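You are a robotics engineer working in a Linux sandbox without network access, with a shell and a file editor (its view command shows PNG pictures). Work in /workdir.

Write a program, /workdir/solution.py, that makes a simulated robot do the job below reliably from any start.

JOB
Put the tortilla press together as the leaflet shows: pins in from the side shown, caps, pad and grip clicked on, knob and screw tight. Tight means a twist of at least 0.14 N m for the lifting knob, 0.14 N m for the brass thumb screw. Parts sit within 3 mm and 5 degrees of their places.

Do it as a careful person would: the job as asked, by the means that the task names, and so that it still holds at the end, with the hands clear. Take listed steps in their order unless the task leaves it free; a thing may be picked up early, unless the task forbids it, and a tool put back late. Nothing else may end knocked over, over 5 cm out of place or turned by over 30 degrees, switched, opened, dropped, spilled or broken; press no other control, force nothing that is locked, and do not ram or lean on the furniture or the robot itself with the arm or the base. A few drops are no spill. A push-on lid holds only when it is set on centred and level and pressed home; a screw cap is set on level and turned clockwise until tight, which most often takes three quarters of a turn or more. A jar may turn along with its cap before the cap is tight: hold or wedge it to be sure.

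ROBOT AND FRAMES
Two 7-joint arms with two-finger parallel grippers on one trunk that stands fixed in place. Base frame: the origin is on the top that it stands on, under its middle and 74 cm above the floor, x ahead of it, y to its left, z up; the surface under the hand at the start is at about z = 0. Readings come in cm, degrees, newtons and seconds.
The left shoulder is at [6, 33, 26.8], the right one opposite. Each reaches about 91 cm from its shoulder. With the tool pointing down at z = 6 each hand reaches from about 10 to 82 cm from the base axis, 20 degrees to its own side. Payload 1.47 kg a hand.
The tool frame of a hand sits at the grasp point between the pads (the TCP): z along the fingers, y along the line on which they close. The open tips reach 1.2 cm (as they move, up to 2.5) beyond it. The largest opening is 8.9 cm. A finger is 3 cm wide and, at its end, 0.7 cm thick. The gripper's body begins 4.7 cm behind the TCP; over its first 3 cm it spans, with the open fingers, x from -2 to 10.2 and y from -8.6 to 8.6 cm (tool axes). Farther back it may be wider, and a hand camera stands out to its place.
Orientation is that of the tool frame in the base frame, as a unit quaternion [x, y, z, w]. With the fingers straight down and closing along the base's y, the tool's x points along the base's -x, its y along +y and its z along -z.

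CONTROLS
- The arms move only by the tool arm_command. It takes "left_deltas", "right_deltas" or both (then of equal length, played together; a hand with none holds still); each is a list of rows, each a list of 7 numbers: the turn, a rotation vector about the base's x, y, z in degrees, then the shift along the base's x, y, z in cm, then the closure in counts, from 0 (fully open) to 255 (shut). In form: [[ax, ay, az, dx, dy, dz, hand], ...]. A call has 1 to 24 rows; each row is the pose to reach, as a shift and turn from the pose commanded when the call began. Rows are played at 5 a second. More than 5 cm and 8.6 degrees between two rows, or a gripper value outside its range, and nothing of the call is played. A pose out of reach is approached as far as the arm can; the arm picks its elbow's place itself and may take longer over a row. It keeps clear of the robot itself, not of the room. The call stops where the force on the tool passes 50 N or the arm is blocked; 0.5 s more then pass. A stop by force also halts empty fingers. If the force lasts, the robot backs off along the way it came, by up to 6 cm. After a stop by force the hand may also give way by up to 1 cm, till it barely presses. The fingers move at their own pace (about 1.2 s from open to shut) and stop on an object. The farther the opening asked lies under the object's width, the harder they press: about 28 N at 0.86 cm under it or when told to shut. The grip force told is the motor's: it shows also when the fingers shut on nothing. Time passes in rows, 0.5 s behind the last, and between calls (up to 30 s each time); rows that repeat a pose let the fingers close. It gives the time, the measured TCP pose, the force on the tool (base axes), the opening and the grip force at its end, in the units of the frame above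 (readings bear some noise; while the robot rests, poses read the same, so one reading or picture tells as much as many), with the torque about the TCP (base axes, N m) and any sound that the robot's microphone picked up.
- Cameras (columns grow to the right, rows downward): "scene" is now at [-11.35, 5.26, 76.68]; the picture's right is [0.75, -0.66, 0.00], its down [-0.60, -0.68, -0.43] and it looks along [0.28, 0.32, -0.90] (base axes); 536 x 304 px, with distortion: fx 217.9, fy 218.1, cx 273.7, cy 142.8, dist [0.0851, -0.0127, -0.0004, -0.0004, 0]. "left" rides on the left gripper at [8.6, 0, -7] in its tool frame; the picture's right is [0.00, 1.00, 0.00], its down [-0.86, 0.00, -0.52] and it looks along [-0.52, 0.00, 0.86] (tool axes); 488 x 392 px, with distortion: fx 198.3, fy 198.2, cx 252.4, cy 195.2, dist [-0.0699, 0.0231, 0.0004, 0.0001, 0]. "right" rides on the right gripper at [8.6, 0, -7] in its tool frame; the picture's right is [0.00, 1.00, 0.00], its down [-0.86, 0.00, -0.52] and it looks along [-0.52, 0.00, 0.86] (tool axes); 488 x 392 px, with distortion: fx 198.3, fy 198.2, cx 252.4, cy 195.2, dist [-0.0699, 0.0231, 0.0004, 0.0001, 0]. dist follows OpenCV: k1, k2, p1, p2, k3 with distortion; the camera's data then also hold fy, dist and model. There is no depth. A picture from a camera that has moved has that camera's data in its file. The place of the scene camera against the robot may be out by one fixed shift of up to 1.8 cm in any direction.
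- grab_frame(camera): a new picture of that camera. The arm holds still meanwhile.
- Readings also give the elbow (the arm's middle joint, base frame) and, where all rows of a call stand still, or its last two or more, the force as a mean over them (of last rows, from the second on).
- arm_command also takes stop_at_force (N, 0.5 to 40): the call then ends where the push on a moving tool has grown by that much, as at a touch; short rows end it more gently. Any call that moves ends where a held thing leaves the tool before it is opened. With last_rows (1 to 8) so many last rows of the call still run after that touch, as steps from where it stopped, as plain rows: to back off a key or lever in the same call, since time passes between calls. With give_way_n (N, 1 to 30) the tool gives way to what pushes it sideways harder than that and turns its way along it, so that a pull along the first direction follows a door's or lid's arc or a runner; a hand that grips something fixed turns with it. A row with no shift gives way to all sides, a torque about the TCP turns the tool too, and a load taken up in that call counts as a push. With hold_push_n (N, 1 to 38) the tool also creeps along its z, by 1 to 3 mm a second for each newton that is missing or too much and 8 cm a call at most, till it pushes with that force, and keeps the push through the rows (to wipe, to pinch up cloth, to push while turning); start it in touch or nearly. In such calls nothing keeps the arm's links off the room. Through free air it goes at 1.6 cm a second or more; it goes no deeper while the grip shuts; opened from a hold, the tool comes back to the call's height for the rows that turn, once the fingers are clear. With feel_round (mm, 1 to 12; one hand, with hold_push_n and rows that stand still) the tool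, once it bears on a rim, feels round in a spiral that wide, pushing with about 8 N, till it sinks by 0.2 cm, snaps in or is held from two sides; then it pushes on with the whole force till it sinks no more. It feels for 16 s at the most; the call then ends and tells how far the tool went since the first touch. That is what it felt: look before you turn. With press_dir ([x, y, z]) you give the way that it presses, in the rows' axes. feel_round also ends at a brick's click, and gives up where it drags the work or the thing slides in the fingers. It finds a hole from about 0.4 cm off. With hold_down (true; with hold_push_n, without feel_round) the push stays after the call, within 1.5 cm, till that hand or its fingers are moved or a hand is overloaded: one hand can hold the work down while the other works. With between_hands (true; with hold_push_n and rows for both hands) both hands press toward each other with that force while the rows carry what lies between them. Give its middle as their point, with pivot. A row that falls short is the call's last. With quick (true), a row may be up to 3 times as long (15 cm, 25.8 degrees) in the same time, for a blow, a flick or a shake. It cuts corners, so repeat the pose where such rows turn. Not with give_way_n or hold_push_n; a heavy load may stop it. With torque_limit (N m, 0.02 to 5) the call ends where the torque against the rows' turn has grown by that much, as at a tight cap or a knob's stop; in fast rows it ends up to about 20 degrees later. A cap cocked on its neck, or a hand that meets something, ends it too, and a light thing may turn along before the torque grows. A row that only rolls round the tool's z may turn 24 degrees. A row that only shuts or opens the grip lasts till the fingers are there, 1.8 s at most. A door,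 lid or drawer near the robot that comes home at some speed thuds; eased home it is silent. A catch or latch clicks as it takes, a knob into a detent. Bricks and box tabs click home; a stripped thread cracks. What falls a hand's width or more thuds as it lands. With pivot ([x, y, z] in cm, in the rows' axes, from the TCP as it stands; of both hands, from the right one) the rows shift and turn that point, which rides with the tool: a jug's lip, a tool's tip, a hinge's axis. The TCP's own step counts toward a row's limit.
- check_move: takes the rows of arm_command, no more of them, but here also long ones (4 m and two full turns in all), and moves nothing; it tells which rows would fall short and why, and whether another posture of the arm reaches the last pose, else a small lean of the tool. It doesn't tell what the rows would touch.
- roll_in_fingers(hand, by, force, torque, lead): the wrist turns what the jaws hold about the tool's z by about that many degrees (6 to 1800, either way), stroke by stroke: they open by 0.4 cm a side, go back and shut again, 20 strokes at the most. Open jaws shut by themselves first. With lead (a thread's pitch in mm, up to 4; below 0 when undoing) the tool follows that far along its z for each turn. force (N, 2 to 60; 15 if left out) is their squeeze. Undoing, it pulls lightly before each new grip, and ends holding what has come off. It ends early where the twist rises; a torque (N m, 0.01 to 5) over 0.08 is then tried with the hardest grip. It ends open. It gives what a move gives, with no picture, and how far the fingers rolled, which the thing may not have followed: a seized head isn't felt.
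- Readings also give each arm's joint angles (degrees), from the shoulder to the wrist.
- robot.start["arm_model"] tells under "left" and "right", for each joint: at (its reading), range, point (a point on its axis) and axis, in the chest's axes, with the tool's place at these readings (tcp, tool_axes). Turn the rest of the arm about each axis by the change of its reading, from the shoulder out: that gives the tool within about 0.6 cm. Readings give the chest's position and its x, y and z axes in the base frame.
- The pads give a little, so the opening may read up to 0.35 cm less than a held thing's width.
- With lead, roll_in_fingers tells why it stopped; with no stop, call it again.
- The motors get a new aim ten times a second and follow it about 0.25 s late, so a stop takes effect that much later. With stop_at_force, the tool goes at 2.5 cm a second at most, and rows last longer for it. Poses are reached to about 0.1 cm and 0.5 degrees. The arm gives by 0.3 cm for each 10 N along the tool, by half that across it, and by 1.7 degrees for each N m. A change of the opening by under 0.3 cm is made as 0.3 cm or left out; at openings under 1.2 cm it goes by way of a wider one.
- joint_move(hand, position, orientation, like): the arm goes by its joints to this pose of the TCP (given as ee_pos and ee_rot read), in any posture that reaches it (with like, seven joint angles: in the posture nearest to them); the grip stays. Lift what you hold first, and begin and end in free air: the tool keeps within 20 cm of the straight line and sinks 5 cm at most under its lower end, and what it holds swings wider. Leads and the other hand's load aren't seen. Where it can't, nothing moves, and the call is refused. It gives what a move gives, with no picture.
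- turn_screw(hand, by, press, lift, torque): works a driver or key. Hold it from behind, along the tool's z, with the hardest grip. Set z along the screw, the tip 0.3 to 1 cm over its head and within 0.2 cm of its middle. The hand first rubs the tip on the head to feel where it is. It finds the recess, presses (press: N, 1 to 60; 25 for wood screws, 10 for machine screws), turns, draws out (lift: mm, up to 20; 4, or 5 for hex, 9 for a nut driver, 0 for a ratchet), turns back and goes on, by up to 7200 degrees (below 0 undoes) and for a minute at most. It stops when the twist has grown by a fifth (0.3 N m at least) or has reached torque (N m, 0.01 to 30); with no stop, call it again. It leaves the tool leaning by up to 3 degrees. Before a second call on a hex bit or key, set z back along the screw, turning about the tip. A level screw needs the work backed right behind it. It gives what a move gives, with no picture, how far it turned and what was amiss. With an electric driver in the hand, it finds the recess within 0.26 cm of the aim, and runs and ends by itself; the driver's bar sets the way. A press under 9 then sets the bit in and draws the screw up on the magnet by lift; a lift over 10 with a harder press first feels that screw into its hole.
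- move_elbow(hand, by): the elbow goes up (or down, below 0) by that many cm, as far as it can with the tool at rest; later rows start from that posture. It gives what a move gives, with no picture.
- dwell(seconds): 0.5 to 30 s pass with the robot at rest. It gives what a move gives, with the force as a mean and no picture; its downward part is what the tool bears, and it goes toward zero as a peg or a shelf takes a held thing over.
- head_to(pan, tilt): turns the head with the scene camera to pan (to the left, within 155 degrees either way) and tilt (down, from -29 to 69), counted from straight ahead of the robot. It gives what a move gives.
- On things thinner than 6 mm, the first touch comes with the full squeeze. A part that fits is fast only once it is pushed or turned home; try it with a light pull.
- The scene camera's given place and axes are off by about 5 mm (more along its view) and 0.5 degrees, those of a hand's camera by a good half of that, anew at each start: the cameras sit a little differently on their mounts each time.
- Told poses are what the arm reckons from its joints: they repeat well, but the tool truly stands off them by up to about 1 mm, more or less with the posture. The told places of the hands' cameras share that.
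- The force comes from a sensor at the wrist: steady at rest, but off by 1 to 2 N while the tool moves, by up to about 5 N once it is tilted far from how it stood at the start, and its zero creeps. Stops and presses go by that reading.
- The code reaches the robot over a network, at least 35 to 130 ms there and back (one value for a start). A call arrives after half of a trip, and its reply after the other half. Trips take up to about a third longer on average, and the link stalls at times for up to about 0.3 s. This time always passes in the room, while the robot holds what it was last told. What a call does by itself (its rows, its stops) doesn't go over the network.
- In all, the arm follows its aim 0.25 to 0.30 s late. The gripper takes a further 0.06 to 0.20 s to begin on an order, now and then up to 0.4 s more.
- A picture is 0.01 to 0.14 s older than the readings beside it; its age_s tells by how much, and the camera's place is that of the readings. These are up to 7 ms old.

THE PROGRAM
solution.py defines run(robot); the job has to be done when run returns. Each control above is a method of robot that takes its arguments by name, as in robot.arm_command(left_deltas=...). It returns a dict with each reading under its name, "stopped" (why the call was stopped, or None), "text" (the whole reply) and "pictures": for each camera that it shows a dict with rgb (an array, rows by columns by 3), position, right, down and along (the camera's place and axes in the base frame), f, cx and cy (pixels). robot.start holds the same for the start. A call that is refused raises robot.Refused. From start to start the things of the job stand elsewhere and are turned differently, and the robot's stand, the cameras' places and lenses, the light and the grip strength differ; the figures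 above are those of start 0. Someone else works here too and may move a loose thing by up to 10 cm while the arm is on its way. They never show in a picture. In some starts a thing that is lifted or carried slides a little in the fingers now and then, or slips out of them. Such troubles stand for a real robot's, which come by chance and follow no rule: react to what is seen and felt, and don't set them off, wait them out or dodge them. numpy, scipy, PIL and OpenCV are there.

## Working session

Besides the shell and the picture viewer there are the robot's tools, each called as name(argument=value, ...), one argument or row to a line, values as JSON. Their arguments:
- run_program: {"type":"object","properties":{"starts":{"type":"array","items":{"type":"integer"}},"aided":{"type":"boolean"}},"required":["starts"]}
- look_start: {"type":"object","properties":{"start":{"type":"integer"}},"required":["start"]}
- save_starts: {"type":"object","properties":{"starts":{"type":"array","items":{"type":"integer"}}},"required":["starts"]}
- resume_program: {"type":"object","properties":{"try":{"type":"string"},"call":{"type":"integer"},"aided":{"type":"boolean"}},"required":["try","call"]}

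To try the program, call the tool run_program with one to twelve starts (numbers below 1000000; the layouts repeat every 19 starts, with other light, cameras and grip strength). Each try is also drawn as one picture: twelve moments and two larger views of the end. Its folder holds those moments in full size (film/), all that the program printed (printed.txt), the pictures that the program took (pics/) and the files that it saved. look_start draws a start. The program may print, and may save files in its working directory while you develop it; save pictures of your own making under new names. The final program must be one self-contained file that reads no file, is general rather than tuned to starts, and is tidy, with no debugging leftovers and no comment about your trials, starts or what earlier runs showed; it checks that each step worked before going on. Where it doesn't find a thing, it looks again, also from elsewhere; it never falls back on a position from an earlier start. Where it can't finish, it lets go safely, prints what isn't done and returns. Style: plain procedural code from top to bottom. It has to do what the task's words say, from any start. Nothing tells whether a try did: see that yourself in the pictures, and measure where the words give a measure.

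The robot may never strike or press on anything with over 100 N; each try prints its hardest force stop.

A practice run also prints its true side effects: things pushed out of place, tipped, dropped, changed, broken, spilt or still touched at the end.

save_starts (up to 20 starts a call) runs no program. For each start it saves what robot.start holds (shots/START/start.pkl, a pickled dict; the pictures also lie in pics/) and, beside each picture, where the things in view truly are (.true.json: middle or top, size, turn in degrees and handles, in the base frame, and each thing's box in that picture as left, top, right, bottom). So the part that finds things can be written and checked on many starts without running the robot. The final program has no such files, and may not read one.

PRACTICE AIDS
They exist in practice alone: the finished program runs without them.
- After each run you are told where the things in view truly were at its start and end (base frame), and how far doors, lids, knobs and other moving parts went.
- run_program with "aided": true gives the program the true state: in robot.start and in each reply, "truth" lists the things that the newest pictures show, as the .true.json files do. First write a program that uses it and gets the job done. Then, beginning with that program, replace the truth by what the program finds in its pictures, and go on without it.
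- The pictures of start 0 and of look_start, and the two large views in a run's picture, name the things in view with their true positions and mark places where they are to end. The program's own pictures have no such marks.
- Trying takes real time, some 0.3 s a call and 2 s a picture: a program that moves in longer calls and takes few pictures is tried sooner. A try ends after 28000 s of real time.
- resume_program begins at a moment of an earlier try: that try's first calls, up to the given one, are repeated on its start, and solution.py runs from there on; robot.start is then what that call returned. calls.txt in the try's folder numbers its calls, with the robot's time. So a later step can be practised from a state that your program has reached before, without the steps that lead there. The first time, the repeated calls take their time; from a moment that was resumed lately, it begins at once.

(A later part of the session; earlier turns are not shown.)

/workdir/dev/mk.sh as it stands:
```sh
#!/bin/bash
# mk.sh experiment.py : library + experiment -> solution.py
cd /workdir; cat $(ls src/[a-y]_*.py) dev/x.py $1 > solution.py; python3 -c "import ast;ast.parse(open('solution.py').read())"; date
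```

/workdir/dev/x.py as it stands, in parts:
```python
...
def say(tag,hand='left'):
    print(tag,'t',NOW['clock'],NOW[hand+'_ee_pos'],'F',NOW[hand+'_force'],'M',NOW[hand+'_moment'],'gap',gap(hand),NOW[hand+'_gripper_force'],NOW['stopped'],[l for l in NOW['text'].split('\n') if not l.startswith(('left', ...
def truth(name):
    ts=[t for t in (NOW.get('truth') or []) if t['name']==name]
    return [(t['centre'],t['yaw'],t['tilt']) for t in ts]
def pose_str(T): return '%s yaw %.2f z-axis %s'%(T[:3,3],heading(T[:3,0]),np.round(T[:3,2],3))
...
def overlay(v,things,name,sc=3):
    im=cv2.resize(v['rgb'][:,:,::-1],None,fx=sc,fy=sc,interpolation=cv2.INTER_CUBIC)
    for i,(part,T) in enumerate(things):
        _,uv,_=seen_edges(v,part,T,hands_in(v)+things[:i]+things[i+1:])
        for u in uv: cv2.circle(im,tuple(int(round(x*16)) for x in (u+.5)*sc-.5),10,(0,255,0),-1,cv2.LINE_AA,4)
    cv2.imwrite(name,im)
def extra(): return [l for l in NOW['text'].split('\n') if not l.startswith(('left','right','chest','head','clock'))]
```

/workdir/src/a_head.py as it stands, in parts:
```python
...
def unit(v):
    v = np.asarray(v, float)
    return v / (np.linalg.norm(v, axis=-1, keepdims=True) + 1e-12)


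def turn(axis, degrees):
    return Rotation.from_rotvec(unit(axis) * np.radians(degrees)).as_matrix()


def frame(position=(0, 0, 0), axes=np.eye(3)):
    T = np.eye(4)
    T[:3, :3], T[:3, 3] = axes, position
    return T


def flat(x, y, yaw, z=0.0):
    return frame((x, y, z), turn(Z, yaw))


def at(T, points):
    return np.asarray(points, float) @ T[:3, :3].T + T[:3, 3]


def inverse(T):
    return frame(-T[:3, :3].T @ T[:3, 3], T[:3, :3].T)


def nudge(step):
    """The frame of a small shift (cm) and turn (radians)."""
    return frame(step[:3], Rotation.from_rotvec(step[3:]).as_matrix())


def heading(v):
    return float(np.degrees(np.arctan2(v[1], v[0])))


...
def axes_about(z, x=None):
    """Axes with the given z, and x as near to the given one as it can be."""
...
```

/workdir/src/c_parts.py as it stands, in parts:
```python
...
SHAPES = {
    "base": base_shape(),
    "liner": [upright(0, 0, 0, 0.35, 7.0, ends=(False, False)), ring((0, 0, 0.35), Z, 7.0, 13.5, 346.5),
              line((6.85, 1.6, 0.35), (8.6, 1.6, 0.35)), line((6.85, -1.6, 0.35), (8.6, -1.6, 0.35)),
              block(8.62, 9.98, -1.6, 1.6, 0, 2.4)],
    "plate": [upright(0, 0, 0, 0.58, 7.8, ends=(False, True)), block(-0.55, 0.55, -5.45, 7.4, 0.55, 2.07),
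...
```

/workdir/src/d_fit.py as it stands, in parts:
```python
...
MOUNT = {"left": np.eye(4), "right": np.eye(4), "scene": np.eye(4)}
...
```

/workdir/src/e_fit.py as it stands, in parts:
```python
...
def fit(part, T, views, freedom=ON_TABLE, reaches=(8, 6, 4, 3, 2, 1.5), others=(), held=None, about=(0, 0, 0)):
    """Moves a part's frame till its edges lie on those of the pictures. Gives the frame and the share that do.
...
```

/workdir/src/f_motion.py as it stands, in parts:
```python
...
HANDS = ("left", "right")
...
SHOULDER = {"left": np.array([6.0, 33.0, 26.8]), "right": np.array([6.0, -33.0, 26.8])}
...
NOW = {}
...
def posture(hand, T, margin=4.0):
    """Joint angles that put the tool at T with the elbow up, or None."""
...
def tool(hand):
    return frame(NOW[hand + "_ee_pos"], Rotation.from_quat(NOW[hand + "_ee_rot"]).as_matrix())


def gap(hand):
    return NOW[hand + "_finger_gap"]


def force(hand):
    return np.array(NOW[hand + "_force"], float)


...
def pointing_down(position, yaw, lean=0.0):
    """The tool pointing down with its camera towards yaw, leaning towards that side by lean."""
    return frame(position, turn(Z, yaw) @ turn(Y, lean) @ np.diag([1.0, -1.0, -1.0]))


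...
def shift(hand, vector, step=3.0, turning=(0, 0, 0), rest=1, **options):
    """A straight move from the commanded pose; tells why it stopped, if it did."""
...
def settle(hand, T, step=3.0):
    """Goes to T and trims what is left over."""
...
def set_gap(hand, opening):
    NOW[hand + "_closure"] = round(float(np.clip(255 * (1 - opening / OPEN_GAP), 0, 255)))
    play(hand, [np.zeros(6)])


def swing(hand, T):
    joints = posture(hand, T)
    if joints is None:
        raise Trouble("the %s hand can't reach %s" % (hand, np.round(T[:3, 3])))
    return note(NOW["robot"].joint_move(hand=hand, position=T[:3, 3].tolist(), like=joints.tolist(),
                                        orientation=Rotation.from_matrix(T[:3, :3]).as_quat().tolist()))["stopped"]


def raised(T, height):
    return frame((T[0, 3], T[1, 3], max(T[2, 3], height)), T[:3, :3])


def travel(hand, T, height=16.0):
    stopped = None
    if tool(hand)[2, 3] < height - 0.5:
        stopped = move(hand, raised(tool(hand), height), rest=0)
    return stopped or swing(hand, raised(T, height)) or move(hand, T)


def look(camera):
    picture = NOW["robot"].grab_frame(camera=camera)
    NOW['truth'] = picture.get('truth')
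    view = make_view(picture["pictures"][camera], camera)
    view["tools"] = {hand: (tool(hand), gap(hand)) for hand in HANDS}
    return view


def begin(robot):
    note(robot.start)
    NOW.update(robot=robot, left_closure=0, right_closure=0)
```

View /workdir/v/m0.png

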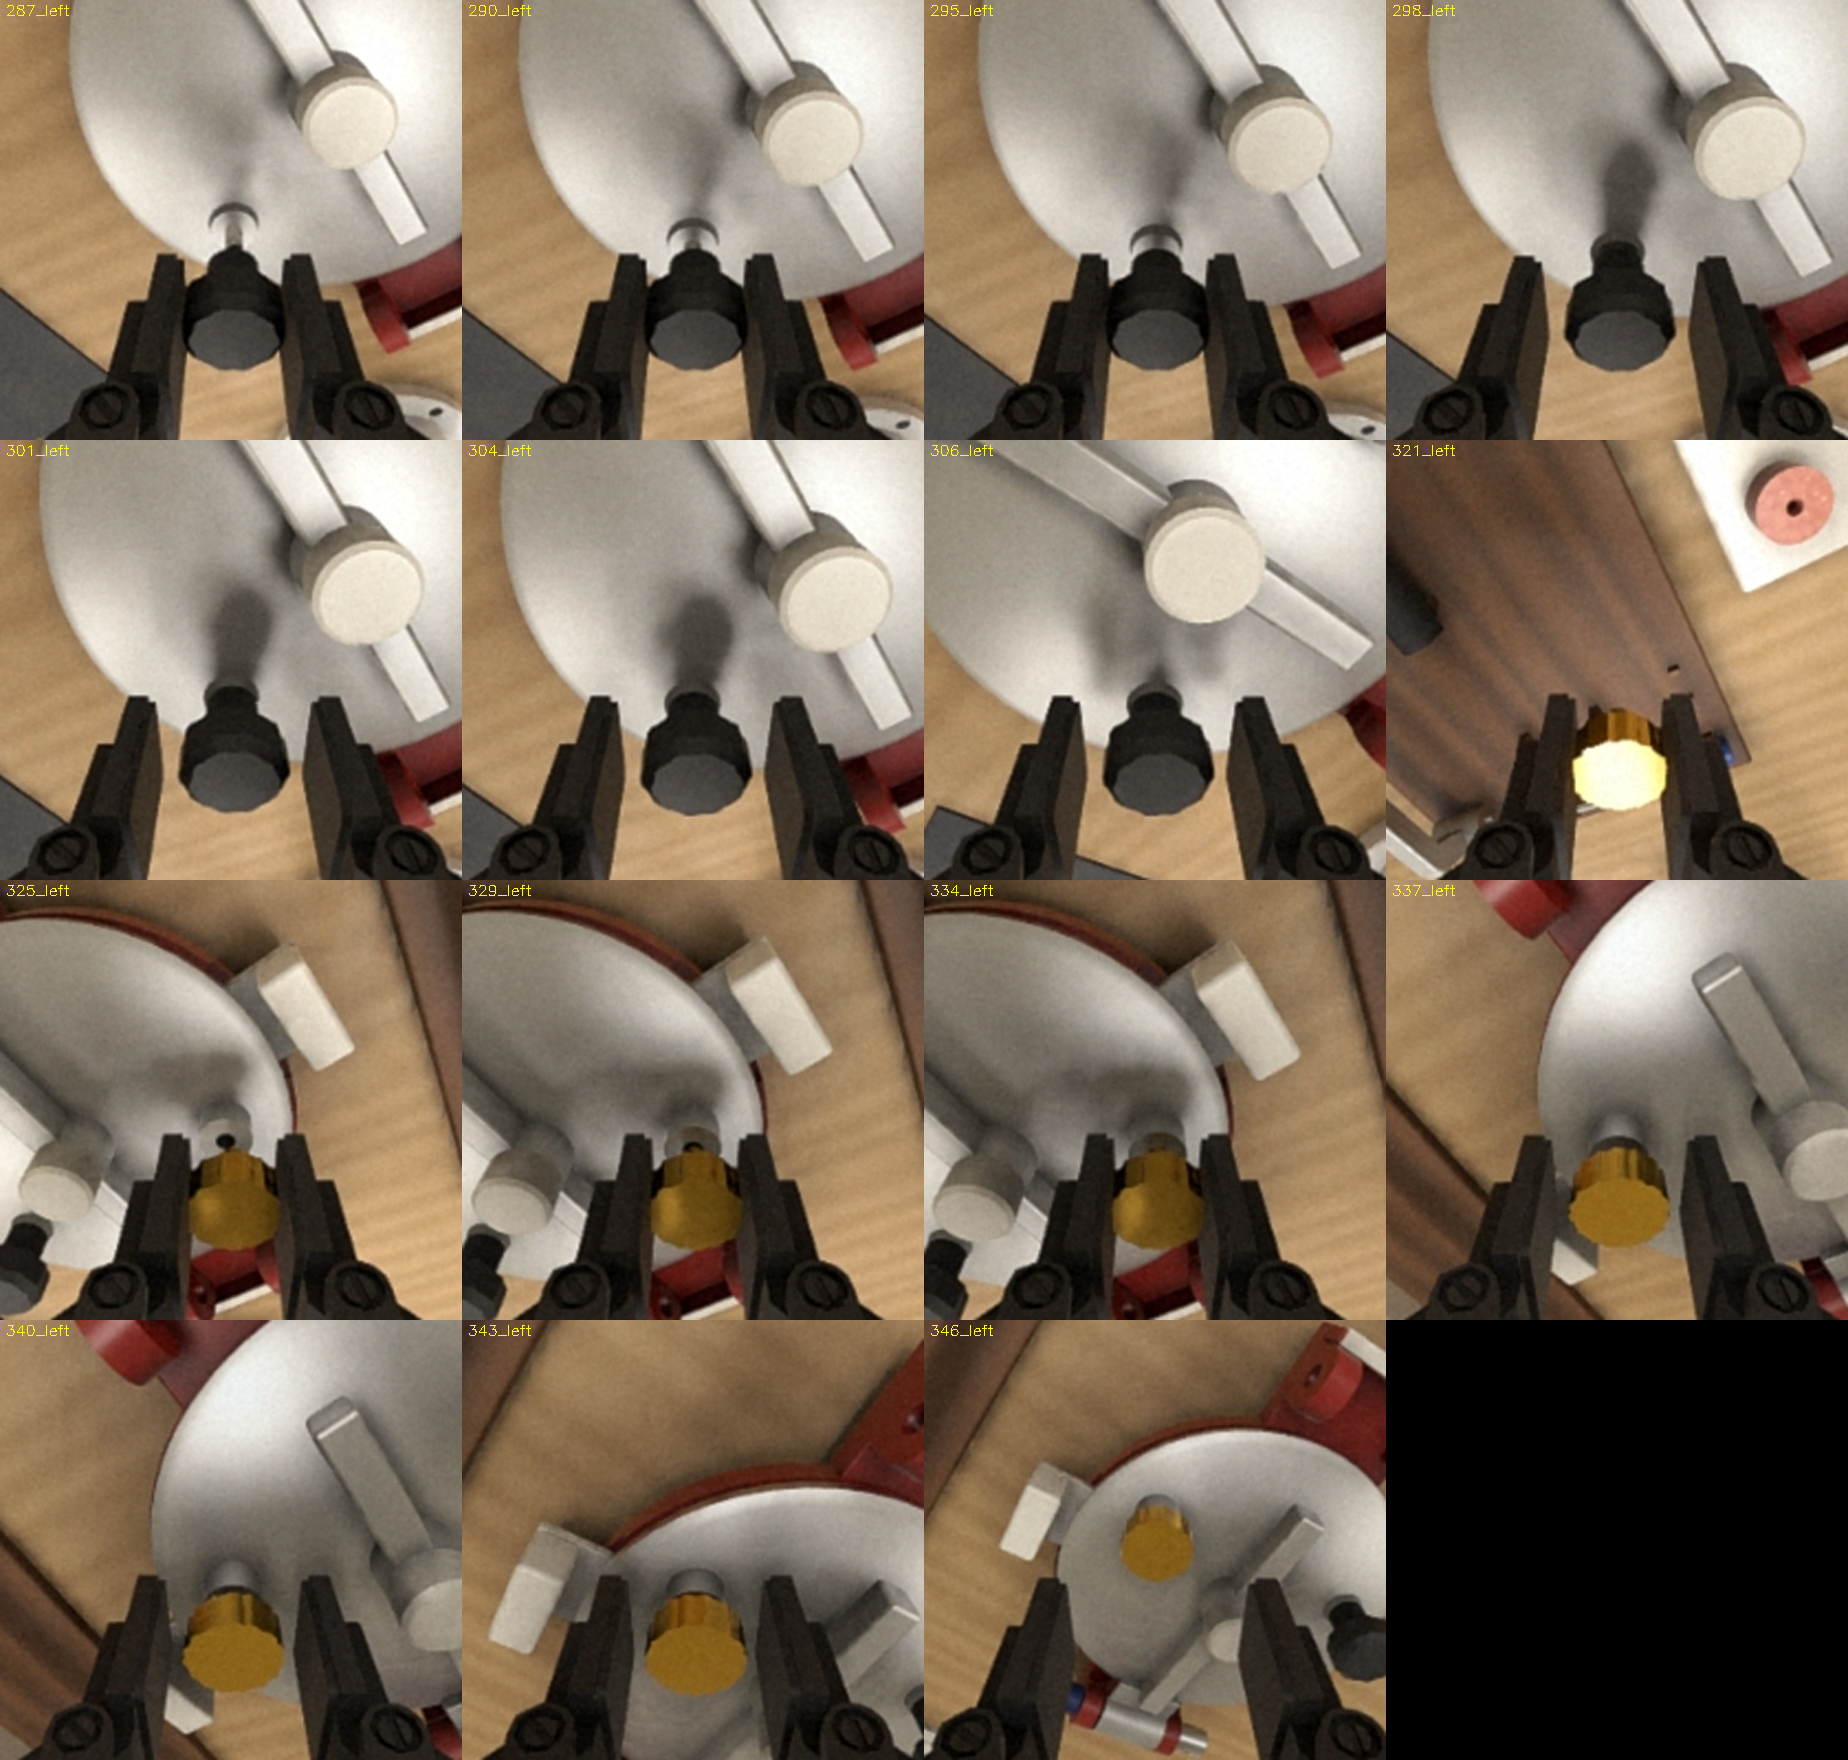

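```bash
cd /workdir
tail -2 runs/017_start1/calls.txt
cat > dev/e11.py <<'EOF'
def run(robot):
    begin(robot)
    MOUNT['left']=nudge(np.array([-0.15,0.0,0.15,*np.radians([-.17,-.05,-.14])]))
    B=flat(30.3,26.7,-84.6); P=B@flat(0,0,0,2.55); D=flat(29.75,3.35,-93)
    set_gap('left',3.6)
    L=D@flat(-7.55,-10.5,0,2.0); g=pointing_down((0,7,5.35),-90)
    travel('left',raised(L@g,11),14); v=look('left')
    L,q=fit(SHAPES['lever'],L,[v],np.array([.5,.5,.1,.02,.02,.05])); print(pose_str(inverse(D)@L),q); overlay(v,[(SHAPES['lever'],L)],'o1.png')
    settle('left',L@g); set_gap('left',0); say('lever grip')
    held=inverse(g); shift('left',(0,0,1),.3); say('lift'); shift('left',(0,0,8)); say('lift'); look('left')
    goal=lambda z: B@flat(0,-9.6,0,z)@inverse(held)
    travel('left',goal(6.3),16); v=look('left')
    h2,q=fit(SHAPES['lever'],held,[v],np.array([.05,.2,.2,.05,.01,.01]),held='left',about=(0,7,3.25)); print(pose_str(held),pose_str(h2),q); held=h2
    B,q=fit(SHAPES['base'],B,[v],np.array([.3,.3,.03,.003,.003,.005]),others=[(SHAPES['plate'],P),(SHAPES['lever'],tool('left')@held)],about=(0,-9.6,3.6)); print(pose_str(B),q)
    overlay(v,[(SHAPES['base'],B),(SHAPES['plate'],P),(SHAPES['lever'],tool('left')@h2)],'o2.png')
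    settle('left',goal(5.2))
    for i in range(12):
        shift('left',(0,0,-.2),.1); print(at(inverse(B)@tool('left')@held,(0,0,0)),force('left'),NOW['left_moment'],extra())
        if force('left')[2]>3: break
    look('left'); set_gap('left',3.6); shift('left',(0,0,4)); look('left'); print(truth('press lever'))
    # pin
    pin=D@frame((6.35,-11.42,2.1),axes_about(-X,Z))
    G=D@pointing_down((-2.75,-11.42,3.7),0)
    travel('left',raised(G,7)); v=look('left')
    p2,q=fit(SHAPES['pin'],pin,[v],np.array([.02,.5,.5,.05,.003,.001]),about=(0,0,4.5)); print(pose_str(inverse(D)@p2),q)
    settle('left',G); set_gap('left',0); say('pin grip')
    held=inverse(tool('left'))@pin; held[1,3]=0
    shift('left',(0,0,6)); say('lifted'); look('left'); print(truth('hinge pin'))
    goal=lambda x: B@frame((x,-9.6,3.6),axes_about(-X,Z))@inverse(held)
    travel('left',goal(-3.5),14); v=look('left')
    h2,q=fit(SHAPES['pin'],held,[v],np.array([.03,.1,.3,.05,.005,.001]),held='left',about=(0,0,8.2)); print(pose_str(held),pose_str(h2),q); held=h2
    B,q=fit(SHAPES['base'],B,[v],np.array([.3,.3,.03,.003,.003,.005]),others=[(SHAPES['plate'],P),(SHAPES['pin'],tool('left')@h2),(SHAPES['lever'],B@flat(0,-9.6,0,3.6))],about=(-2.9,-9.6,3.6)); print(pose_str(B),q)
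    overlay(v,[(SHAPES['base'],B),(SHAPES['plate'],P),(SHAPES['pin'],tool('left')@h2)],'o3.png')
    settle('left',goal(-3.3)); 
    s=shift('left',B[:3,0]*8.3,.3,stop_at_force=6); print(at(inverse(B)@tool('left')@held,(0,0,0)),B[:3,:3].T@force('left'),extra())
    look('left'); set_gap('left',3.6); shift('left',(0,0,7)); look('left'); print(truth('hinge pin'))
EOF
dev/mk.sh dev/e11.py
```

```text
291 679.6 s arm_command
292 679.7 s grab_frame
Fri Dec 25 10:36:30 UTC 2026
```

resume_program(
  try="017_start1",
  call=291,
  aided=true,
)

```text
start 1: the program crashed; ended at 721 s after 37 calls; force stops 0; side effects: press pin0 is still touched; picture: runs/018_start1/film.png
truly, at the start (base frame, cm): press base middle [30.2, 26.7, 2.4], turned -85.0 degrees; press liner middle [40.3, 49.4, 1.2], turned -92.0 degrees; top plate middle [19.4, 47.5, 1.6], turned 9.0 degrees; press lever middle [28.8, 10.9, 3.3], turned -93.0 degrees; hinge pin middle [18.1, 2.2, 2.1], turned 177.0 degrees; hinge pin middle [23.1, 1.9, 2.1], turned 177.0 degrees; pin cap middle [17.7, -4.9, 1.6], turned 177.0 degrees; pin cap middle [22.7, -5.2, 1.6], turned 177.0 degrees; lever pad middle [47.5, 19.0, 0.7], turned -90.0 degrees; lifting knob middle [48.2, -0.8, 1.5], turned 64.0 degrees; brass thumb screw middle [28.3, -4.5, 2.1], turned 139.0 degrees; lever grip middle [35.3, 3.8, 1.9], turned -93.0 degrees; press leaflet middle [62.8, 25.3, 13.3], turned -91.0 degrees; rubber pad middle [23.8, 50.5, 0.1], turned -85.0 degrees; sausage slice middle [42.0, -12.7, 1.5], turned -82.0 degrees; parts board middle [29.6, 3.3, 2.6], turned -93.0 degrees
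truly, at the end (base frame, cm): press base middle [30.2, 26.7, 2.4], turned -85.0 degrees; press liner middle [30.3, 25.4, 3.4], turned -85.0 degrees; top plate middle [31.7, 27.0, 4.0], turned -85.0 degrees; press lever middle [30.0, 26.7, 4.9], turned -85.0 degrees; hinge pin middle [18.2, 2.2, 12.3], turned 176.0 degrees; pin cap middle [17.9, -4.9, 1.6], turned 177.0 degrees; pin cap middle [40.2, 23.8, 3.5], turned -175.0 degrees; lifting knob middle [27.6, 31.7, 5.2], turned 46.0 degrees; lever grip middle [35.4, 3.9, 1.9], turned -93.0 degrees; parts board middle [29.7, 3.4, 2.6], turned -93.0 degrees; steel pick middle [22.3, -33.0, 5.8], turned -90.0 degrees; steel pick middle [22.3, -37.0, 5.8], turned -90.0 degrees; steel pick middle [22.3, -41.0, 5.8], turned -90.0 degrees; sausage slice middle [29.0, -12.7, 1.5], turned -98.0 degrees; skewer stand middle [37.5, -37.0, 1.5], turned -90.0 degrees; cheese cube middle [29.0, -18.7, 1.7], turned -98.0 degrees
[ -7.58 -10.54   2.03] yaw -0.21 z-axis [-0.01 -0.01  1.  ] 0.9510703363914373
lever grip t 687.1 [26.56, 11.17, 7.55] F [-0.9, 0.0, 3.7] M [-0.01, 0.0, -0.16] gap 1.41 27.3 None []
lift t 688.7 [26.6, 11.15, 8.42] F [-0.4, -0.1, -0.6] M [0.02, -0.08, -0.01] gap 1.41 27.7 None []
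lift t 690.1 [26.6, 11.18, 16.47] F [-0.5, 0.0, -0.9] M [0.0, -0.08, -0.02] gap 1.41 29.0 None []
[7.   0.   5.35] yaw -90.00 z-axis [ 0.  0. -1.] [6.97 0.12 5.4 ] yaw -89.99 z-axis [ 0.01 -0.01 -1.  ] 0.8
[30.2  26.81  0.01] yaw -84.39 z-axis [ 0. -0.  1.] 0.8552036199095022
[-0.03 -9.57  5.02] [-0.3 -0.3 -0.5] [0.05, -0.05, -0.01] []
[-0.05 -9.58  4.8 ] [-0.4 -0.2 -0.6] [0.01, -0.09, -0.02] []
[-0.01 -9.55  4.59] [-0.2 -0.1 -0.5] [0.02, -0.05, -0.01] []
[-0.   -9.53  4.37] [-0.5 -0.1 -0.5] [0.02, -0.1, -0.01] []
[-0.01 -9.55  4.17] [-0.3 -0.3 -0.6] [0.04, -0.04, 0.0] []
[-0.01 -9.55  3.96] [-0.2 -0.2 -0.4] [0.04, -0.04, 0.0] []
[-0.01 -9.5   3.82] [ 0.  -0.1  0.7] [0.01, -0.11, 0.0] []
[ 0.02 -9.46  3.85] [-0.5  0.5  4.7] [0.01, -0.28, 0.01] []
[([30.0, 26.7, 4.9], -85.0, 90)]
[  6.35 -11.46   2.1 ] yaw 0.08 z-axis [-1. -0.  0.] 0.7183098591549296
pin grip t 718.2 [18.5, 6.76, 3.75] F [-0.5, -0.2, 0.7] M [0.04, -0.08, -0.02] gap 1.57 27.7 None []
lifted t 719.4 [18.51, 6.74, 9.75] F [-0.3, 0.0, 0.1] M [0.01, -0.04, -0.02] gap 1.57 27.9 None []
[([18.2, 2.2, 8.1], 176.0, 90)]
Traceback (most recent call last):
  File "solution.py", line 555, in run
    travel('left',goal(-3.5),14); v=look('left')
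    ~~~~~~^^^^^^^^^^^^^^^^^^^^^^
  File "solution.py", line 491, in travel
    return stopped or swing(hand, raised(T, height)) or move(hand, T)
                      ~~~~~^^^^^^^^^^^^^^^^^^^^^^^^^
  File "solution.py", line 478, in swing
    raise Trouble("the %s hand can't reach %s" % (hand, np.round(T[:3, 3])))
<run_path>.Trouble: the left hand can't reach [19. 38. 14.]
```

```bash
cd /workdir
tail -2 runs/018_start1/calls.txt
cat > dev/e12.py <<'EOF'
def run(robot):
    begin(robot); NOW['left_closure']=255
    MOUNT['left']=nudge(np.array([-0.15,0.0,0.15,*np.radians([-.17,-.05,-.14])]))
    B=flat(30.3,26.7,-84.6); P=B@flat(0,0,0,2.55); D=flat(29.75,3.35,-93)
    held=inverse(pointing_down((-2.75,-11.42,3.7),0))@frame((6.35,-11.42,2.1),axes_about(-X,Z))
    goal=lambda x: B@frame((x,-9.6,3.6),turn(X,-18)@axes_about(-X,Z))@inverse(held)
    print(posture('left',goal(-3.5)),posture('left',goal(4.3)))
    travel('left',goal(-3.5),12); v=look('left'); say('pre')
    h2,q=fit(SHAPES['pin'],held,[v],np.array([.03,.1,.3,.05,.005,.001]),held='left',about=(0,0,8.2)); print(pose_str(held),pose_str(h2),q); held=h2
    B,q=fit(SHAPES['base'],B,[v],np.array([.3,.3,.03,.003,.003,.005]),others=[(SHAPES['plate'],P),(SHAPES['pin'],tool('left')@h2),(SHAPES['lever'],B@flat(0,-9.6,0,3.6))],about=(-2.9,-9.6,3.6)); print(pose_str(B),q)
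    overlay(v,[(SHAPES['base'],B),(SHAPES['plate'],P),(SHAPES['pin'],tool('left')@h2),(SHAPES['lever'],B@flat(0,-9.6,0,3.6))],'o3.png')
    settle('left',goal(-3.3)); 
    s=shift('left',B[:3,0]*8.3,.3,stop_at_force=6); print(at(inverse(B)@tool('left')@held,(0,0,0)),B[:3,:3].T@force('left'),extra())
    look('left'); set_gap('left',3.6); shift('left',-tool('left')[:3,2]*5); look('left'); print(truth('hinge pin'),truth('press lever'))
    # grip
    set_gap('left',4.2)
    S=D@frame((-.85,1.8,1.9),axes_about(Y,Z)); G=D@pointing_down((-.85,5.75,3.6),-90)
    travel('left',raised(G,8),14); v=look('left')
    S,q=fit(SHAPES['grip'],S,[v],np.array([.05,.5,.5,.05,.003,.001]),about=(0,0,3.9)); print(pose_str(inverse(D)@S),q); overlay(v,[(SHAPES['grip'],S)],'o1.png')
    G=S@inverse(frame((-.85,1.8,1.9),axes_about(Y,Z)))@pointing_down((-.85,5.75,3.6),-90)
    settle('left',G); look('left'); set_gap('left',0); say('grip grip'); 
    if gap('left')>2.4: return
    held=inverse(tool('left'))@S; held[1,3]=0
    shift('left',(0,0,1),.3); say('lift'); shift('left',(0,0,8)); look('left')
    L=B@flat(0,-9.6,0,3.6)
    goal=lambda y: L@frame((0,y,3.25),axes_about(Y,Z))@inverse(held)
    travel('left',goal(20.5),14); v=look('left')
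    h2,q=fit(SHAPES['grip'],held,[v],np.array([.1,.03,.3,.01,.03,.001]),held='left',about=(0,0,3.9)); print(pose_str(held),pose_str(h2),q); held=h2
    L,q=fit(SHAPES['lever'],L,[v],np.array([.1,.1,.05,.02,.003,.02]),others=[(SHAPES['grip'],tool('left')@h2)]); print(pose_str(inverse(B)@L),q)
    overlay(v,[(SHAPES['lever'],L),(SHAPES['grip'],tool('left')@h2)],'o2.png')
    settle('left',goal(20.0)); look('left')
    shift('left',L[:3,1]*-8.3,.3,stop_at_force=6); print(at(inverse(L)@tool('left')@held,(0,0,0)),B[:3,:3].T@force('left'),extra())
    for i in range(12):
        shift('left',L[:3,1]*-.2,.1); print(at(inverse(L)@tool('left')@held,(0,0,0)),B[:3,:3].T@force('left'),extra())
        if 'snap' in NOW['text'] or np.linalg.norm(force('left'))>30: break
    look('left'); set_gap('left',4.2); shift('left',(0,0,5)); look('left'); print(truth('lever grip'),truth('press lever'),truth('press base'))
EOF
dev/mk.sh dev/e12.py
```

```text
327 719.5 s grab_frame
328 720.5 s arm_command
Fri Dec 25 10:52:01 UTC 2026
```

resume_program(
  try="018_start1",
  call=327,
  aided=true,
)

```text
start 1: the program ran to its end; ended at 773 s after 47 calls; force stops 0; side effects: none; picture: runs/019_start1/film.png
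truly, at the start (base frame, cm): press base middle [30.2, 26.7, 2.4], turned -85.0 degrees; press liner middle [40.3, 49.4, 1.2], turned -92.0 degrees; top plate middle [19.4, 47.5, 1.6], turned 9.0 degrees; press lever middle [28.8, 10.9, 3.3], turned -93.0 degrees; hinge pin middle [18.1, 2.2, 2.1], turned 177.0 degrees; hinge pin middle [23.1, 1.9, 2.1], turned 177.0 degrees; pin cap middle [17.7, -4.9, 1.6], turned 177.0 degrees; pin cap middle [22.7, -5.2, 1.6], turned 177.0 degrees; lever pad middle [47.5, 19.0, 0.7], turned -90.0 degrees; lifting knob middle [48.2, -0.8, 1.5], turned 64.0 degrees; brass thumb screw middle [28.3, -4.5, 2.1], turned 139.0 degrees; lever grip middle [35.3, 3.8, 1.9], turned -93.0 degrees; press leaflet middle [62.8, 25.3, 13.3], turned -91.0 degrees; rubber pad middle [23.8, 50.5, 0.1], turned -85.0 degrees; sausage slice middle [42.0, -12.7, 1.5], turned -82.0 degrees; parts board middle [29.6, 3.3, 2.6], turned -93.0 degrees
truly, at the end (base frame, cm): press base middle [30.2, 26.7, 2.4], turned -85.0 degrees; press liner middle [30.3, 25.4, 3.4], turned -85.0 degrees; top plate middle [31.8, 27.0, 4.0], turned -85.0 degrees; press lever middle [29.8, 26.8, 4.9], turned -84.0 degrees; hinge pin middle [20.6, 26.0, 3.5], turned -175.0 degrees; hinge pin middle [39.8, 28.0, 3.5], turned -175.0 degrees; pin cap middle [17.9, -4.9, 1.6], turned 177.0 degrees; pin cap middle [40.2, 23.8, 3.5], turned -175.0 degrees; lever pad middle [30.3, 26.9, 5.4], turned -90.0 degrees; lifting knob middle [27.7, 31.7, 5.2], turned 46.0 degrees; brass thumb screw middle [28.5, 21.7, 4.8], turned 140.0 degrees; lever grip middle [41.2, 28.0, 6.7], turned -85.0 degrees; steel pick middle [22.3, -33.0, 5.8], turned -90.0 degrees; press leaflet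 middle [62.8, 25.3, 13.3], turned -91.0 degrees; steel pick middle [22.3, -37.0, 5.8], turned -90.0 degrees; steel pick middle [22.3, -41.0, 5.8], turned -90.0 degrees
[-17.08 -31.25   0.58 176.3   -3.96  52.68 -98.34] [  5.48 -31.41  -0.54 176.39   3.68  52.79 -82.22]
pre t 724.1 [20.1, 38.42, 5.1] F [-0.4, -0.1, 0.3] M [0.02, -0.09, -0.01] gap 1.54 27.6 None []
[9.1 0.  1.6] yaw 0.00 z-axis [-1.  0.  0.] [9.1  0.02 1.61] yaw -0.96 z-axis [-1. -0. -0.] 0.7676056338028169
[30.22 26.74 -0.02] yaw -84.18 z-axis [0. 0. 1.] 0.673202614379085
[ 4.33 -9.55  3.63] [-0.13 -0.29  0.5 ] ["stopped in row 5 (left hand): the force on the tool changed by as much as was asked; the commanded pose now lies on the row's line, as far along as the tool got"]
[([20.7, 26.0, 3.5], -174.0, 90)] [([29.9, 26.7, 4.9], -84.0, 90)]
[-1.    1.85  1.92] yaw -90.06 z-axis [-0.  1.  0.] 0.8703703703703703
grip grip t 744.8 [35.52, 4.1, 3.61] F [-0.5, -0.1, 0.5] M [0.01, -0.05, 0.0] gap 1.82 27.7 None []
lift t 746.4 [35.57, 4.07, 4.64] F [-0.4, -0.2, 0.2] M [0.02, -0.06, -0.01] gap 1.79 27.7 None []
[3.89 0.   1.67] yaw 158.79 z-axis [-1.    0.    0.01] [ 3.94 -0.04  1.72] yaw 41.76 z-axis [-1.    0.01 -0.  ] 0.6037735849056604
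[-0.02 -9.55  3.61] yaw 0.30 z-axis [ 0.   -0.01  1.  ] 0.9253731343283582
[ 0.04 19.2   3.29] [-0.08 -0.8  -0.  ] ["stopped in row 6 (left hand): the force on the tool changed by as much as was asked; the commanded pose now lies on the row's line, as far along as the tool got"]
[ 0.07 19.01  3.23] [-0.02 -0.2  -0.  ] []
[ 0.01 18.85  3.23] [-0.03 -0.3   0.2 ] []
[-0.   18.6   3.29] [ 0.06 -0.41 -0.  ] []
[ 0.04 18.37  3.26] [-0.06 -0.6  -0.1 ] []
[ 0.1  18.26  3.23] [ 0.18 -0.22  0.1 ] []
[ 0.08 18.04  3.28] [-0.12 -0.19 -0.2 ] []
[ 0.07 17.83  3.25] [ 0.18 -0.22 -0.1 ] []
[ 0.02 17.67  3.22] [ 0.01  0.1  -0.1 ] []
[ 0.03 17.44  3.2 ] [ 0.14 -0.62 -0.  ] []
[ 0.03 17.2   3.29] [ 0.22 -0.83 -0.1 ] []
[ 0.05 17.01  3.26] [ 0.06 -0.41 -0.1 ] []
[ 0.01 16.88  3.22] [ 0.21  0.08 -0.  ] []
[([41.2, 28.0, 6.7], -85.0, 92)] [([29.8, 26.8, 4.9], -84.0, 90)] [([30.2, 26.7, 2.4], -85.0, 0)]
```

```bash
cd /workdir; tail -6 runs/019_start1/calls.txt
cat > dev/e13.py <<'EOF'
def run(robot):
    begin(robot); NOW['left_closure']=255
    B=flat(30.3,26.7,-84.2); L=B@flat(0,-9.6,0,3.6)
    y0=at(inverse(L),tool('left')[:3,3])[1]-16.88
    rep=lambda: print(at(inverse(L),tool('left')[:3,3])-[0,y0,0],B[:3,:3].T@force('left'),gap('left'),extra())
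    shift('left',L[:3,1]*-3.6,.3); rep()
    for i in range(20):
        shift('left',L[:3,1]*-.2,.1); rep()
        if 'snap' in NOW['text'] or np.linalg.norm(force('left'))>30: break
    look('left'); print(truth('lever grip'),truth('press lever'),truth('press base')); set_gap('left',4.2); shift('left',(0,0,5)); look('left'); print(truth('lever grip'),truth('press lever'),truth('press base'))
EOF
dev/mk.sh dev/e13.py
```

```text
369 769.5 s arm_command
370 770.7 s arm_command
371 770.8 s grab_frame
372 772.0 s arm_command
373 773.2 s arm_command
374 773.3 s grab_frame
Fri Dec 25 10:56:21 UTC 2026
```

resume_program(
  try="019_start1",
  call=370,
  aided=true,
)

```text
start 1: the program ran to its end; ended at 788 s after 14 calls; force stops 0; side effects: none; picture: runs/020_start1/film.png
truly, at the start (base frame, cm): press base middle [30.2, 26.7, 2.4], turned -85.0 degrees; press liner middle [40.3, 49.4, 1.2], turned -92.0 degrees; top plate middle [19.4, 47.5, 1.6], turned 9.0 degrees; press lever middle [28.8, 10.9, 3.3], turned -93.0 degrees; hinge pin middle [18.1, 2.2, 2.1], turned 177.0 degrees; hinge pin middle [23.1, 1.9, 2.1], turned 177.0 degrees; pin cap middle [17.7, -4.9, 1.6], turned 177.0 degrees; pin cap middle [22.7, -5.2, 1.6], turned 177.0 degrees; lever pad middle [47.5, 19.0, 0.7], turned -90.0 degrees; lifting knob middle [48.2, -0.8, 1.5], turned 64.0 degrees; brass thumb screw middle [28.3, -4.5, 2.1], turned 139.0 degrees; lever grip middle [35.3, 3.8, 1.9], turned -93.0 degrees; press leaflet middle [62.8, 25.3, 13.3], turned -91.0 degrees; rubber pad middle [23.8, 50.5, 0.1], turned -85.0 degrees; sausage slice middle [42.0, -12.7, 1.5], turned -82.0 degrees; parts board middle [29.6, 3.3, 2.6], turned -93.0 degrees
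truly, at the end (base frame, cm): press base middle [30.2, 26.7, 2.4], turned -85.0 degrees; press liner middle [30.3, 25.4, 3.4], turned -85.0 degrees; top plate middle [31.8, 27.0, 4.0], turned -85.0 degrees; press lever middle [29.8, 26.7, 4.9], turned -84.0 degrees; hinge pin middle [20.6, 26.0, 3.5], turned -175.0 degrees; hinge pin middle [39.8, 28.0, 3.5], turned -174.0 degrees; pin cap middle [17.9, -4.9, 1.6], turned 177.0 degrees; pin cap middle [40.2, 23.8, 3.5], turned -175.0 degrees; lever pad middle [30.3, 26.9, 5.4], turned -90.0 degrees; lifting knob middle [27.7, 31.7, 5.2], turned 46.0 degrees; brass thumb screw middle [28.5, 21.7, 4.8], turned 140.0 degrees; lever grip middle [37.1, 27.4, 6.8], turned -84.0 degrees; steel pick middle [22.3, -33.0, 5.8], turned -90.0 degrees; steel pick middle [22.3, -37.0, 5.8], turned -90.0 degrees; steel pick middle [22.3, -41.0, 5.8], turned -90.0 degrees; skewer stand middle [37.5, -37.0, 1.5], turned -90.0 degrees
[-0.23 13.2   5.18] [ 0.05 -0.51 -0.3 ] 2.18 []
[-0.22 13.02  5.18] [ 0.42  0.16 -0.1 ] 2.18 []
[-0.19 12.8   5.15] [-0.12 -0.19 -0.3 ] 2.18 []
[-0.24 12.72  5.23] [0.21 2.09 0.3 ] 2.18 []
[-0.17 12.68  5.38] [0.83 5.24 0.8 ] 2.18 []
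[-0.15 12.63  5.43] [0.68 6.67 1.1 ] 2.18 []
[-0.11 12.59  5.53] [1.08 9.64 1.4 ] 2.18 []
[-0.09 12.51  5.66] [ 0.74 11.28  1.5 ] 2.18 []
[-0.09 12.48  5.79] [ 1.39 14.63  2.3 ] 2.18 []
[-0.02 12.35  5.76] [ 0.36 15.44  2.8 ] 2.18 ['heard: snap']
[([36.8, 27.4, 7.6], -84.0, 87)] [([29.7, 26.7, 5.5], -85.0, 87)] [([30.2, 26.7, 2.4], -85.0, 0)]
[([37.1, 27.4, 6.8], -84.0, 90)] [([29.8, 26.7, 4.9], -84.0, 90)] [([30.2, 26.7, 2.4], -85.0, 0)]
```

```bash
cd /workdir
cat > dev/lay.py <<'EOF'
import re
L={}
for line in open('/workdir/all_true.txt'):
    if line.startswith('=='): s=int(line.split()[1]); L[s]=[]; continue
    m=re.match(r'\s+(.*?) (\[.*?\]) (\[.*?\]) (\S+) (\S+)',line); L[s].append((m[1],eval(m[2]),float(m[4]),float(m[5]),eval(m[3])))
if __name__=='__main__':
  for s,ts in L.items():
    out=[]
    for n,k in (('press base','B'),('press liner','Li'),('top plate','P'),('parts board','D'),('lever grip','g'),('lever pad','pad'),('lifting knob','kn'),('brass thumb screw','sc'),('press leaflet','lf')):
        t=[t for t in ts if t[0]==n]
        out.append(k+(' %.0f,%.0f'%tuple(t[0][1][:2])+(' z%.1f t%.0f'%(t[0][1][2],t[0][3]) if k in('pad','kn','sc') else ' %.0f'%t[0][2]) if t else ' -'))
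    print(s,' | '.join(out))
  print(sorted({(t[0],tuple(t[4])) for ts in L.values() for t in ts}))
EOF
python3 dev/lay.py; grep '==' all_true.txt | cut -c1-100
```

```text
0 B 36,37 -92 | Li 38,62 -91 | P 8,56 -99 | D - | g 31,15 -96 | pad 52,5 z0.7 t0 | kn 47,10 z1.5 t180 | sc 24,9 z2.1 t0 | lf 63,40 -90
1 B 30,27 -85 | Li 40,49 -92 | P 19,48 9 | D 30,3 -93 | g 35,4 -93 | pad 48,19 z0.7 t0 | kn 48,-1 z1.5 t0 | sc 28,-4 z2.1 t0 | lf 63,25 -91
2 B 27,29 102 | Li 40,52 -97 | P 15,52 141 | D 38,5 -89 | g 43,6 -89 | pad 52,-10 z0.7 t0 | kn 19,8 z1.5 t0 | sc 45,28 z1.3 t0 | lf -
3 B 32,35 -92 | Li 37,62 -12 | P 9,59 180 | D 36,13 -93 | g 42,14 -93 | pad 14,4 z0.7 t0 | kn 48,29 z1.5 t0 | sc 16,12 z1.3 t0 | lf 63,38 -90
4 B 37,28 74 | Li 45,50 90 | P 23,52 134 | D 33,4 -92 | g 38,5 -92 | pad 36,-4 z1.5 t0 | kn 12,1 z1.5 t0 | sc 51,-8 z1.3 t0 | lf -
5 B 36,48 180 | Li 43,73 -90 | P 11,64 -65 | D - | g 42,24 -87 | pad 23,45 z0.7 t0 | kn 36,19 z2.3 t0 | sc 52,17 z1.3 t0 | lf -
6 B 35,30 -93 | Li 41,54 20 | P 13,53 -100 | D 37,4 -88 | g 42,5 -88 | pad 49,18 z0.7 t180 | kn 13,10 z1.5 t0 | sc 35,4 z2.1 t0 | lf 63,27 -90
7 B 36,35 87 | Li 31,64 -176 | P 11,57 -92 | D 34,14 -90 | g 40,15 -90 | pad 54,8 z0.7 t0 | kn 8,12 z1.5 t0 | sc 17,22 z1.3 t0 | lf 61,41 -88
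8 B 23,17 -108 | Li 45,38 -92 | P 24,41 -66 | D 34,-6 -90 | g 40,-5 -90 | pad 41,10 z0.7 t0 | kn 11,-0 z1.5 t0 | sc 17,-19 z1.3 t0 | lf 63,20 -90
9 B 33,11 -94 | Li 41,30 -88 | P 22,32 8 | D 34,-16 -90 | g 40,-15 -90 | pad 40,-26 z1.5 t0 | kn 8,6 z1.5 t0 | sc 38,-3 z1.3 t0 | lf -
10 B 26,25 -92 | Li 43,49 -89 | P 20,49 -162 | D 34,4 -90 | g 40,5 -90 | pad 18,5 z0.7 t0 | kn 44,25 z1.5 t0 | sc 51,-3 z1.3 t0 | lf -
11 B 26,18 -102 | Li 41,42 -66 | P 21,40 2 | D - | g 43,-4 -85 | pad 50,-4 z1.5 t0 | kn 20,-25 z1.5 t0 | sc 43,-17 z1.2 t90 | lf 63,17 -90
12 B 17,59 169 | Li 41,76 -84 | P 19,87 110 | D - | g 40,35 -90 | pad 12,43 z0.7 t0 | kn 40,54 z1.5 t0 | sc 22,19 z1.3 t0 | lf -
13 B 32,29 -79 | Li 42,52 -107 | P 16,52 91 | D 35,5 -91 | g 40,6 -91 | pad 6,-11 z0.7 t0 | kn 13,0 z1.5 t0 | sc 50,7 z1.3 t0 | lf 63,28 -90
14 B 20,59 -74 | Li 43,83 -99 | P 15,84 125 | D - | g 41,36 -86 | pad 9,18 z0.7 t0 | kn 40,67 z1.5 t0 | sc 17,30 z1.3 t0 | lf -
15 B 30,38 -90 | Li 42,64 92 | P 13,57 -88 | D - | g 34,15 -90 | pad 48,19 z0.7 t0 | kn 49,13 z1.5 t0 | sc 51,1 z1.3 t0 | lf -
16 B 31,28 -79 | Li 31,51 178 | P 9,50 -101 | D 34,5 -89 | g 39,6 -89 | pad 38,-2 z1.5 t0 | kn 11,16 z1.5 t0 | sc 44,-5 z2.1 t0 | lf 61,31 -89
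17 B 24,48 -104 | Li 43,71 -97 | P 21,73 12 | D - | g 41,25 -94 | pad 15,30 z0.7 t0 | kn 7,17 z1.5 t0 | sc 50,21 z0.9 t57 | lf -
18 B 34,29 -78 | Li 41,54 -90 | P - | D 37,4 -88 | g 42,5 -88 | pad 4,6 z0.7 t0 | kn 45,-4 z2.3 t0 | sc 18,10 z1.3 t0 | lf 63,28 -90
[('brass thumb screw', (2.5, 2.5, 2.6)), ('cheese cube', (2.0, 2.0, 2.0)), ('hinge pin', (1.6, 1.6, 9.1)), ('lever grip', (2.2, 2.2, 7.8)), ('lever pad', (2.4, 2.4, 1.4)), ('lifting knob', (2.8, 2.8, 2.9)), ('long tasting plate', (11.5, 20.0, 0.7)), ('parts board', (21.0, 28.0, 5.2)), ('pin cap', (1.6, 1.6, 1.8)), ('press base', (15.6, 22.8, 4.8)), ('press leaflet', (42.0, 19.3, 26.5)), ('press lever', (3.6, 5.1, 20.8)), ('press liner', (17.0, 14.0, 2.4)), ('rubber pad', (13.0, 13.0, 0.2)), ('sausage slice', (3.0, 3.0, 1.6)), ('skewer leaflet', (42.0, 19.3, 26.5)), ('skewer stand', (24.0, 8.0, 3.0)), ('top plate', (15.6, 18.6, 3.1))]
== 0 [44.14, 46.46, 25.74] [39.06, 2.94, 32.04] [48.5, 64.7] [0.0, 0.01, 26.79] [-11.35   5.26  76.6
== 1 [43.04, 39.9, 26.86] [46.14, 2.65, 33.65] [34.4, 60.8] [-0.0, 0.01, 26.79] [-9.71  4.31 77.18] 
== 2 [38.95, 50.89, 28.26] [38.97, 3.71, 32.24] [26.6, 58.3] [0.02, 0.0, 26.79] [-8.86  3.57 77.52] 
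== 3 [41.17, 49.19, 31.31] [38.82, 5.24, 33.33] [38.7, 59.9] [-0.0, -0.01, 26.8] [-9.95  4.85 77.31]
== 4 [39.69, 53.45, 35.97] [46.29, -0.67, 25.86] [25.7, 61.3] [-0.01, 0.01, 26.79] [-9.2   3.26 77.1
== 5 [37.36, 49.18, 33.47] [46.11, 2.9, 29.04] [54.2, 57.6] [-0.0, 0.0, 26.81] [-11.27   6.55  77.62
== 6 [36.27, 45.05, 31.89] [46.07, 3.8, 25.18] [56.8, 62.1] [0.0, 0.01, 26.8] [-11.94   6.21  77.01]
== 7 [41.43, 47.51, 25.19] [38.47, 7.39, 35.8] [52.5, 56.4] [-0.01, 0.01, 26.79] [-10.98   6.54  77.
== 8 [40.93, 32.02, 27.6] [45.7, -7.31, 26.24] [16.4, 62.7] [-0.01, -0.02, 26.8] [-8.97  2.07 76.93]
== 9 [36.99, 12.84, 32.42] [42.32, -18.85, 29.74] [19.1, 63.3] [0.02, 0.01, 26.8] [-9.15  2.37 76.86
== 10 [40.48, 49.67, 32.41] [46.18, 2.67, 33.8] [35.5, 60.0] [0.01, -0.01, 26.81] [-9.7   4.49 77.28
== 11 [43.24, 16.51, 26.13] [41.17, -20.97, 28.59] [7.8, 62.3] [-0.0, -0.01, 26.8] [-8.67  1.   76.9
== 12 [6.89, 73.06, 32.23] [46.26, 1.72, 34.22] [56.0, 58.3] [0.02, 0.0, 26.8] [-11.53   6.61  77.52
== 13 [42.37, 43.51, 30.48] [45.94, 5.73, 25.96] [34.6, 64.8] [0.01, -0.01, 26.79] [-10.23   3.99  7
== 14 [6.83, 73.05, 35.98] [46.13, 3.31, 28.82] [72.7, 65.4] [0.01, -0.0, 26.79] [-13.94   6.6   76.
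== 15 [38.53, 51.2, 30.82] [46.08, 4.36, 26.73] [31.2, 58.6] [0.01, -0.01, 26.81] [-9.2   4.11 77.48
== 16 [41.93, 44.96, 33.8] [46.25, 2.08, 33.68] [43.0, 56.2] [-0.01, -0.01, 26.8] [-9.95  5.65 77.82
== 17 [41.06, 52.38, 35.94] [38.87, 4.8, 30.27] [36.3, 59.8] [0.0, -0.01, 26.8] [-9.73  4.6  77.32] 
== 18 [46.9, 40.95, 25.04] [39.01, -3.32, 31.54] [29.0, 62.4] [-0.0, -0.01, 26.81] [-9.54  3.57 76.9
```

```bash
cd /workdir; cat > dev/e14.py <<'EOF'
def run(robot):
    begin(robot); log=[]
    def snap(hand,tag):
        v=look(hand); log.append(dict(tag=tag,camera=hand,told=v['told'],rgb=v['rgb'],focal=v['focal'],centre=v['centre'],dist=v['dist'],tools=v['tools'],truth=NOW['truth'],joints={h:NOW[h+'_joint angles'] for h in HANDS}))
    def go(hand,T):
        try: s=swing(hand,T); return not s
        except Exception as e: print(hand,T[:3,3],repr(e)[:200]); return False
    base=[t for t in robot.start['truth'] if t['name']=='press base'][0]
    park={'left':pointing_down((14,72,36),70),'right':pointing_down((20,-58,34),-50)}
    go('left',park['left'])
    for x,y in ((30,12),(30,-12)):
        if go('right',pointing_down((x,y,34),10,-15)): snap('right','survey')
    for g in (5,2,8.9):
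        set_gap('right',g); snap('right','fingers')
    go('right',park['right'])
    for x,y in ((27,78),(30,57),(30,35)):
        if go('left',pointing_down((x,y,34),10,-15)): snap('left','survey')
    for g in (2,8.9,5):
        set_gap('left',g); snap('left','fingers')
    c=np.array(base['centre']); ly=[t for t in robot.start['truth'] if t['name']=='press leaflet']
    h=heading(c-SHOULDER['left'])
    if go('left',pointing_down((36,ly[0]['centre'][1] if ly else c[1],26),0,-80)): snap('left','leaflet')
    p=c+unit((c-SHOULDER['left'])*[1,1,0])*max(0,26-np.linalg.norm((c-SHOULDER['left'])[:2]))
    for yaw in (h-140,h-50,h+50,h+140):
        if go('left',pointing_down((p[0],p[1],14),yaw)): snap('left','base')
    pickle.dump(log,open('log.pkl','wb')); print(NOW['clock'])
EOF
dev/mk.sh dev/e14.py
```

```text
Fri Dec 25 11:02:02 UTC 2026
```

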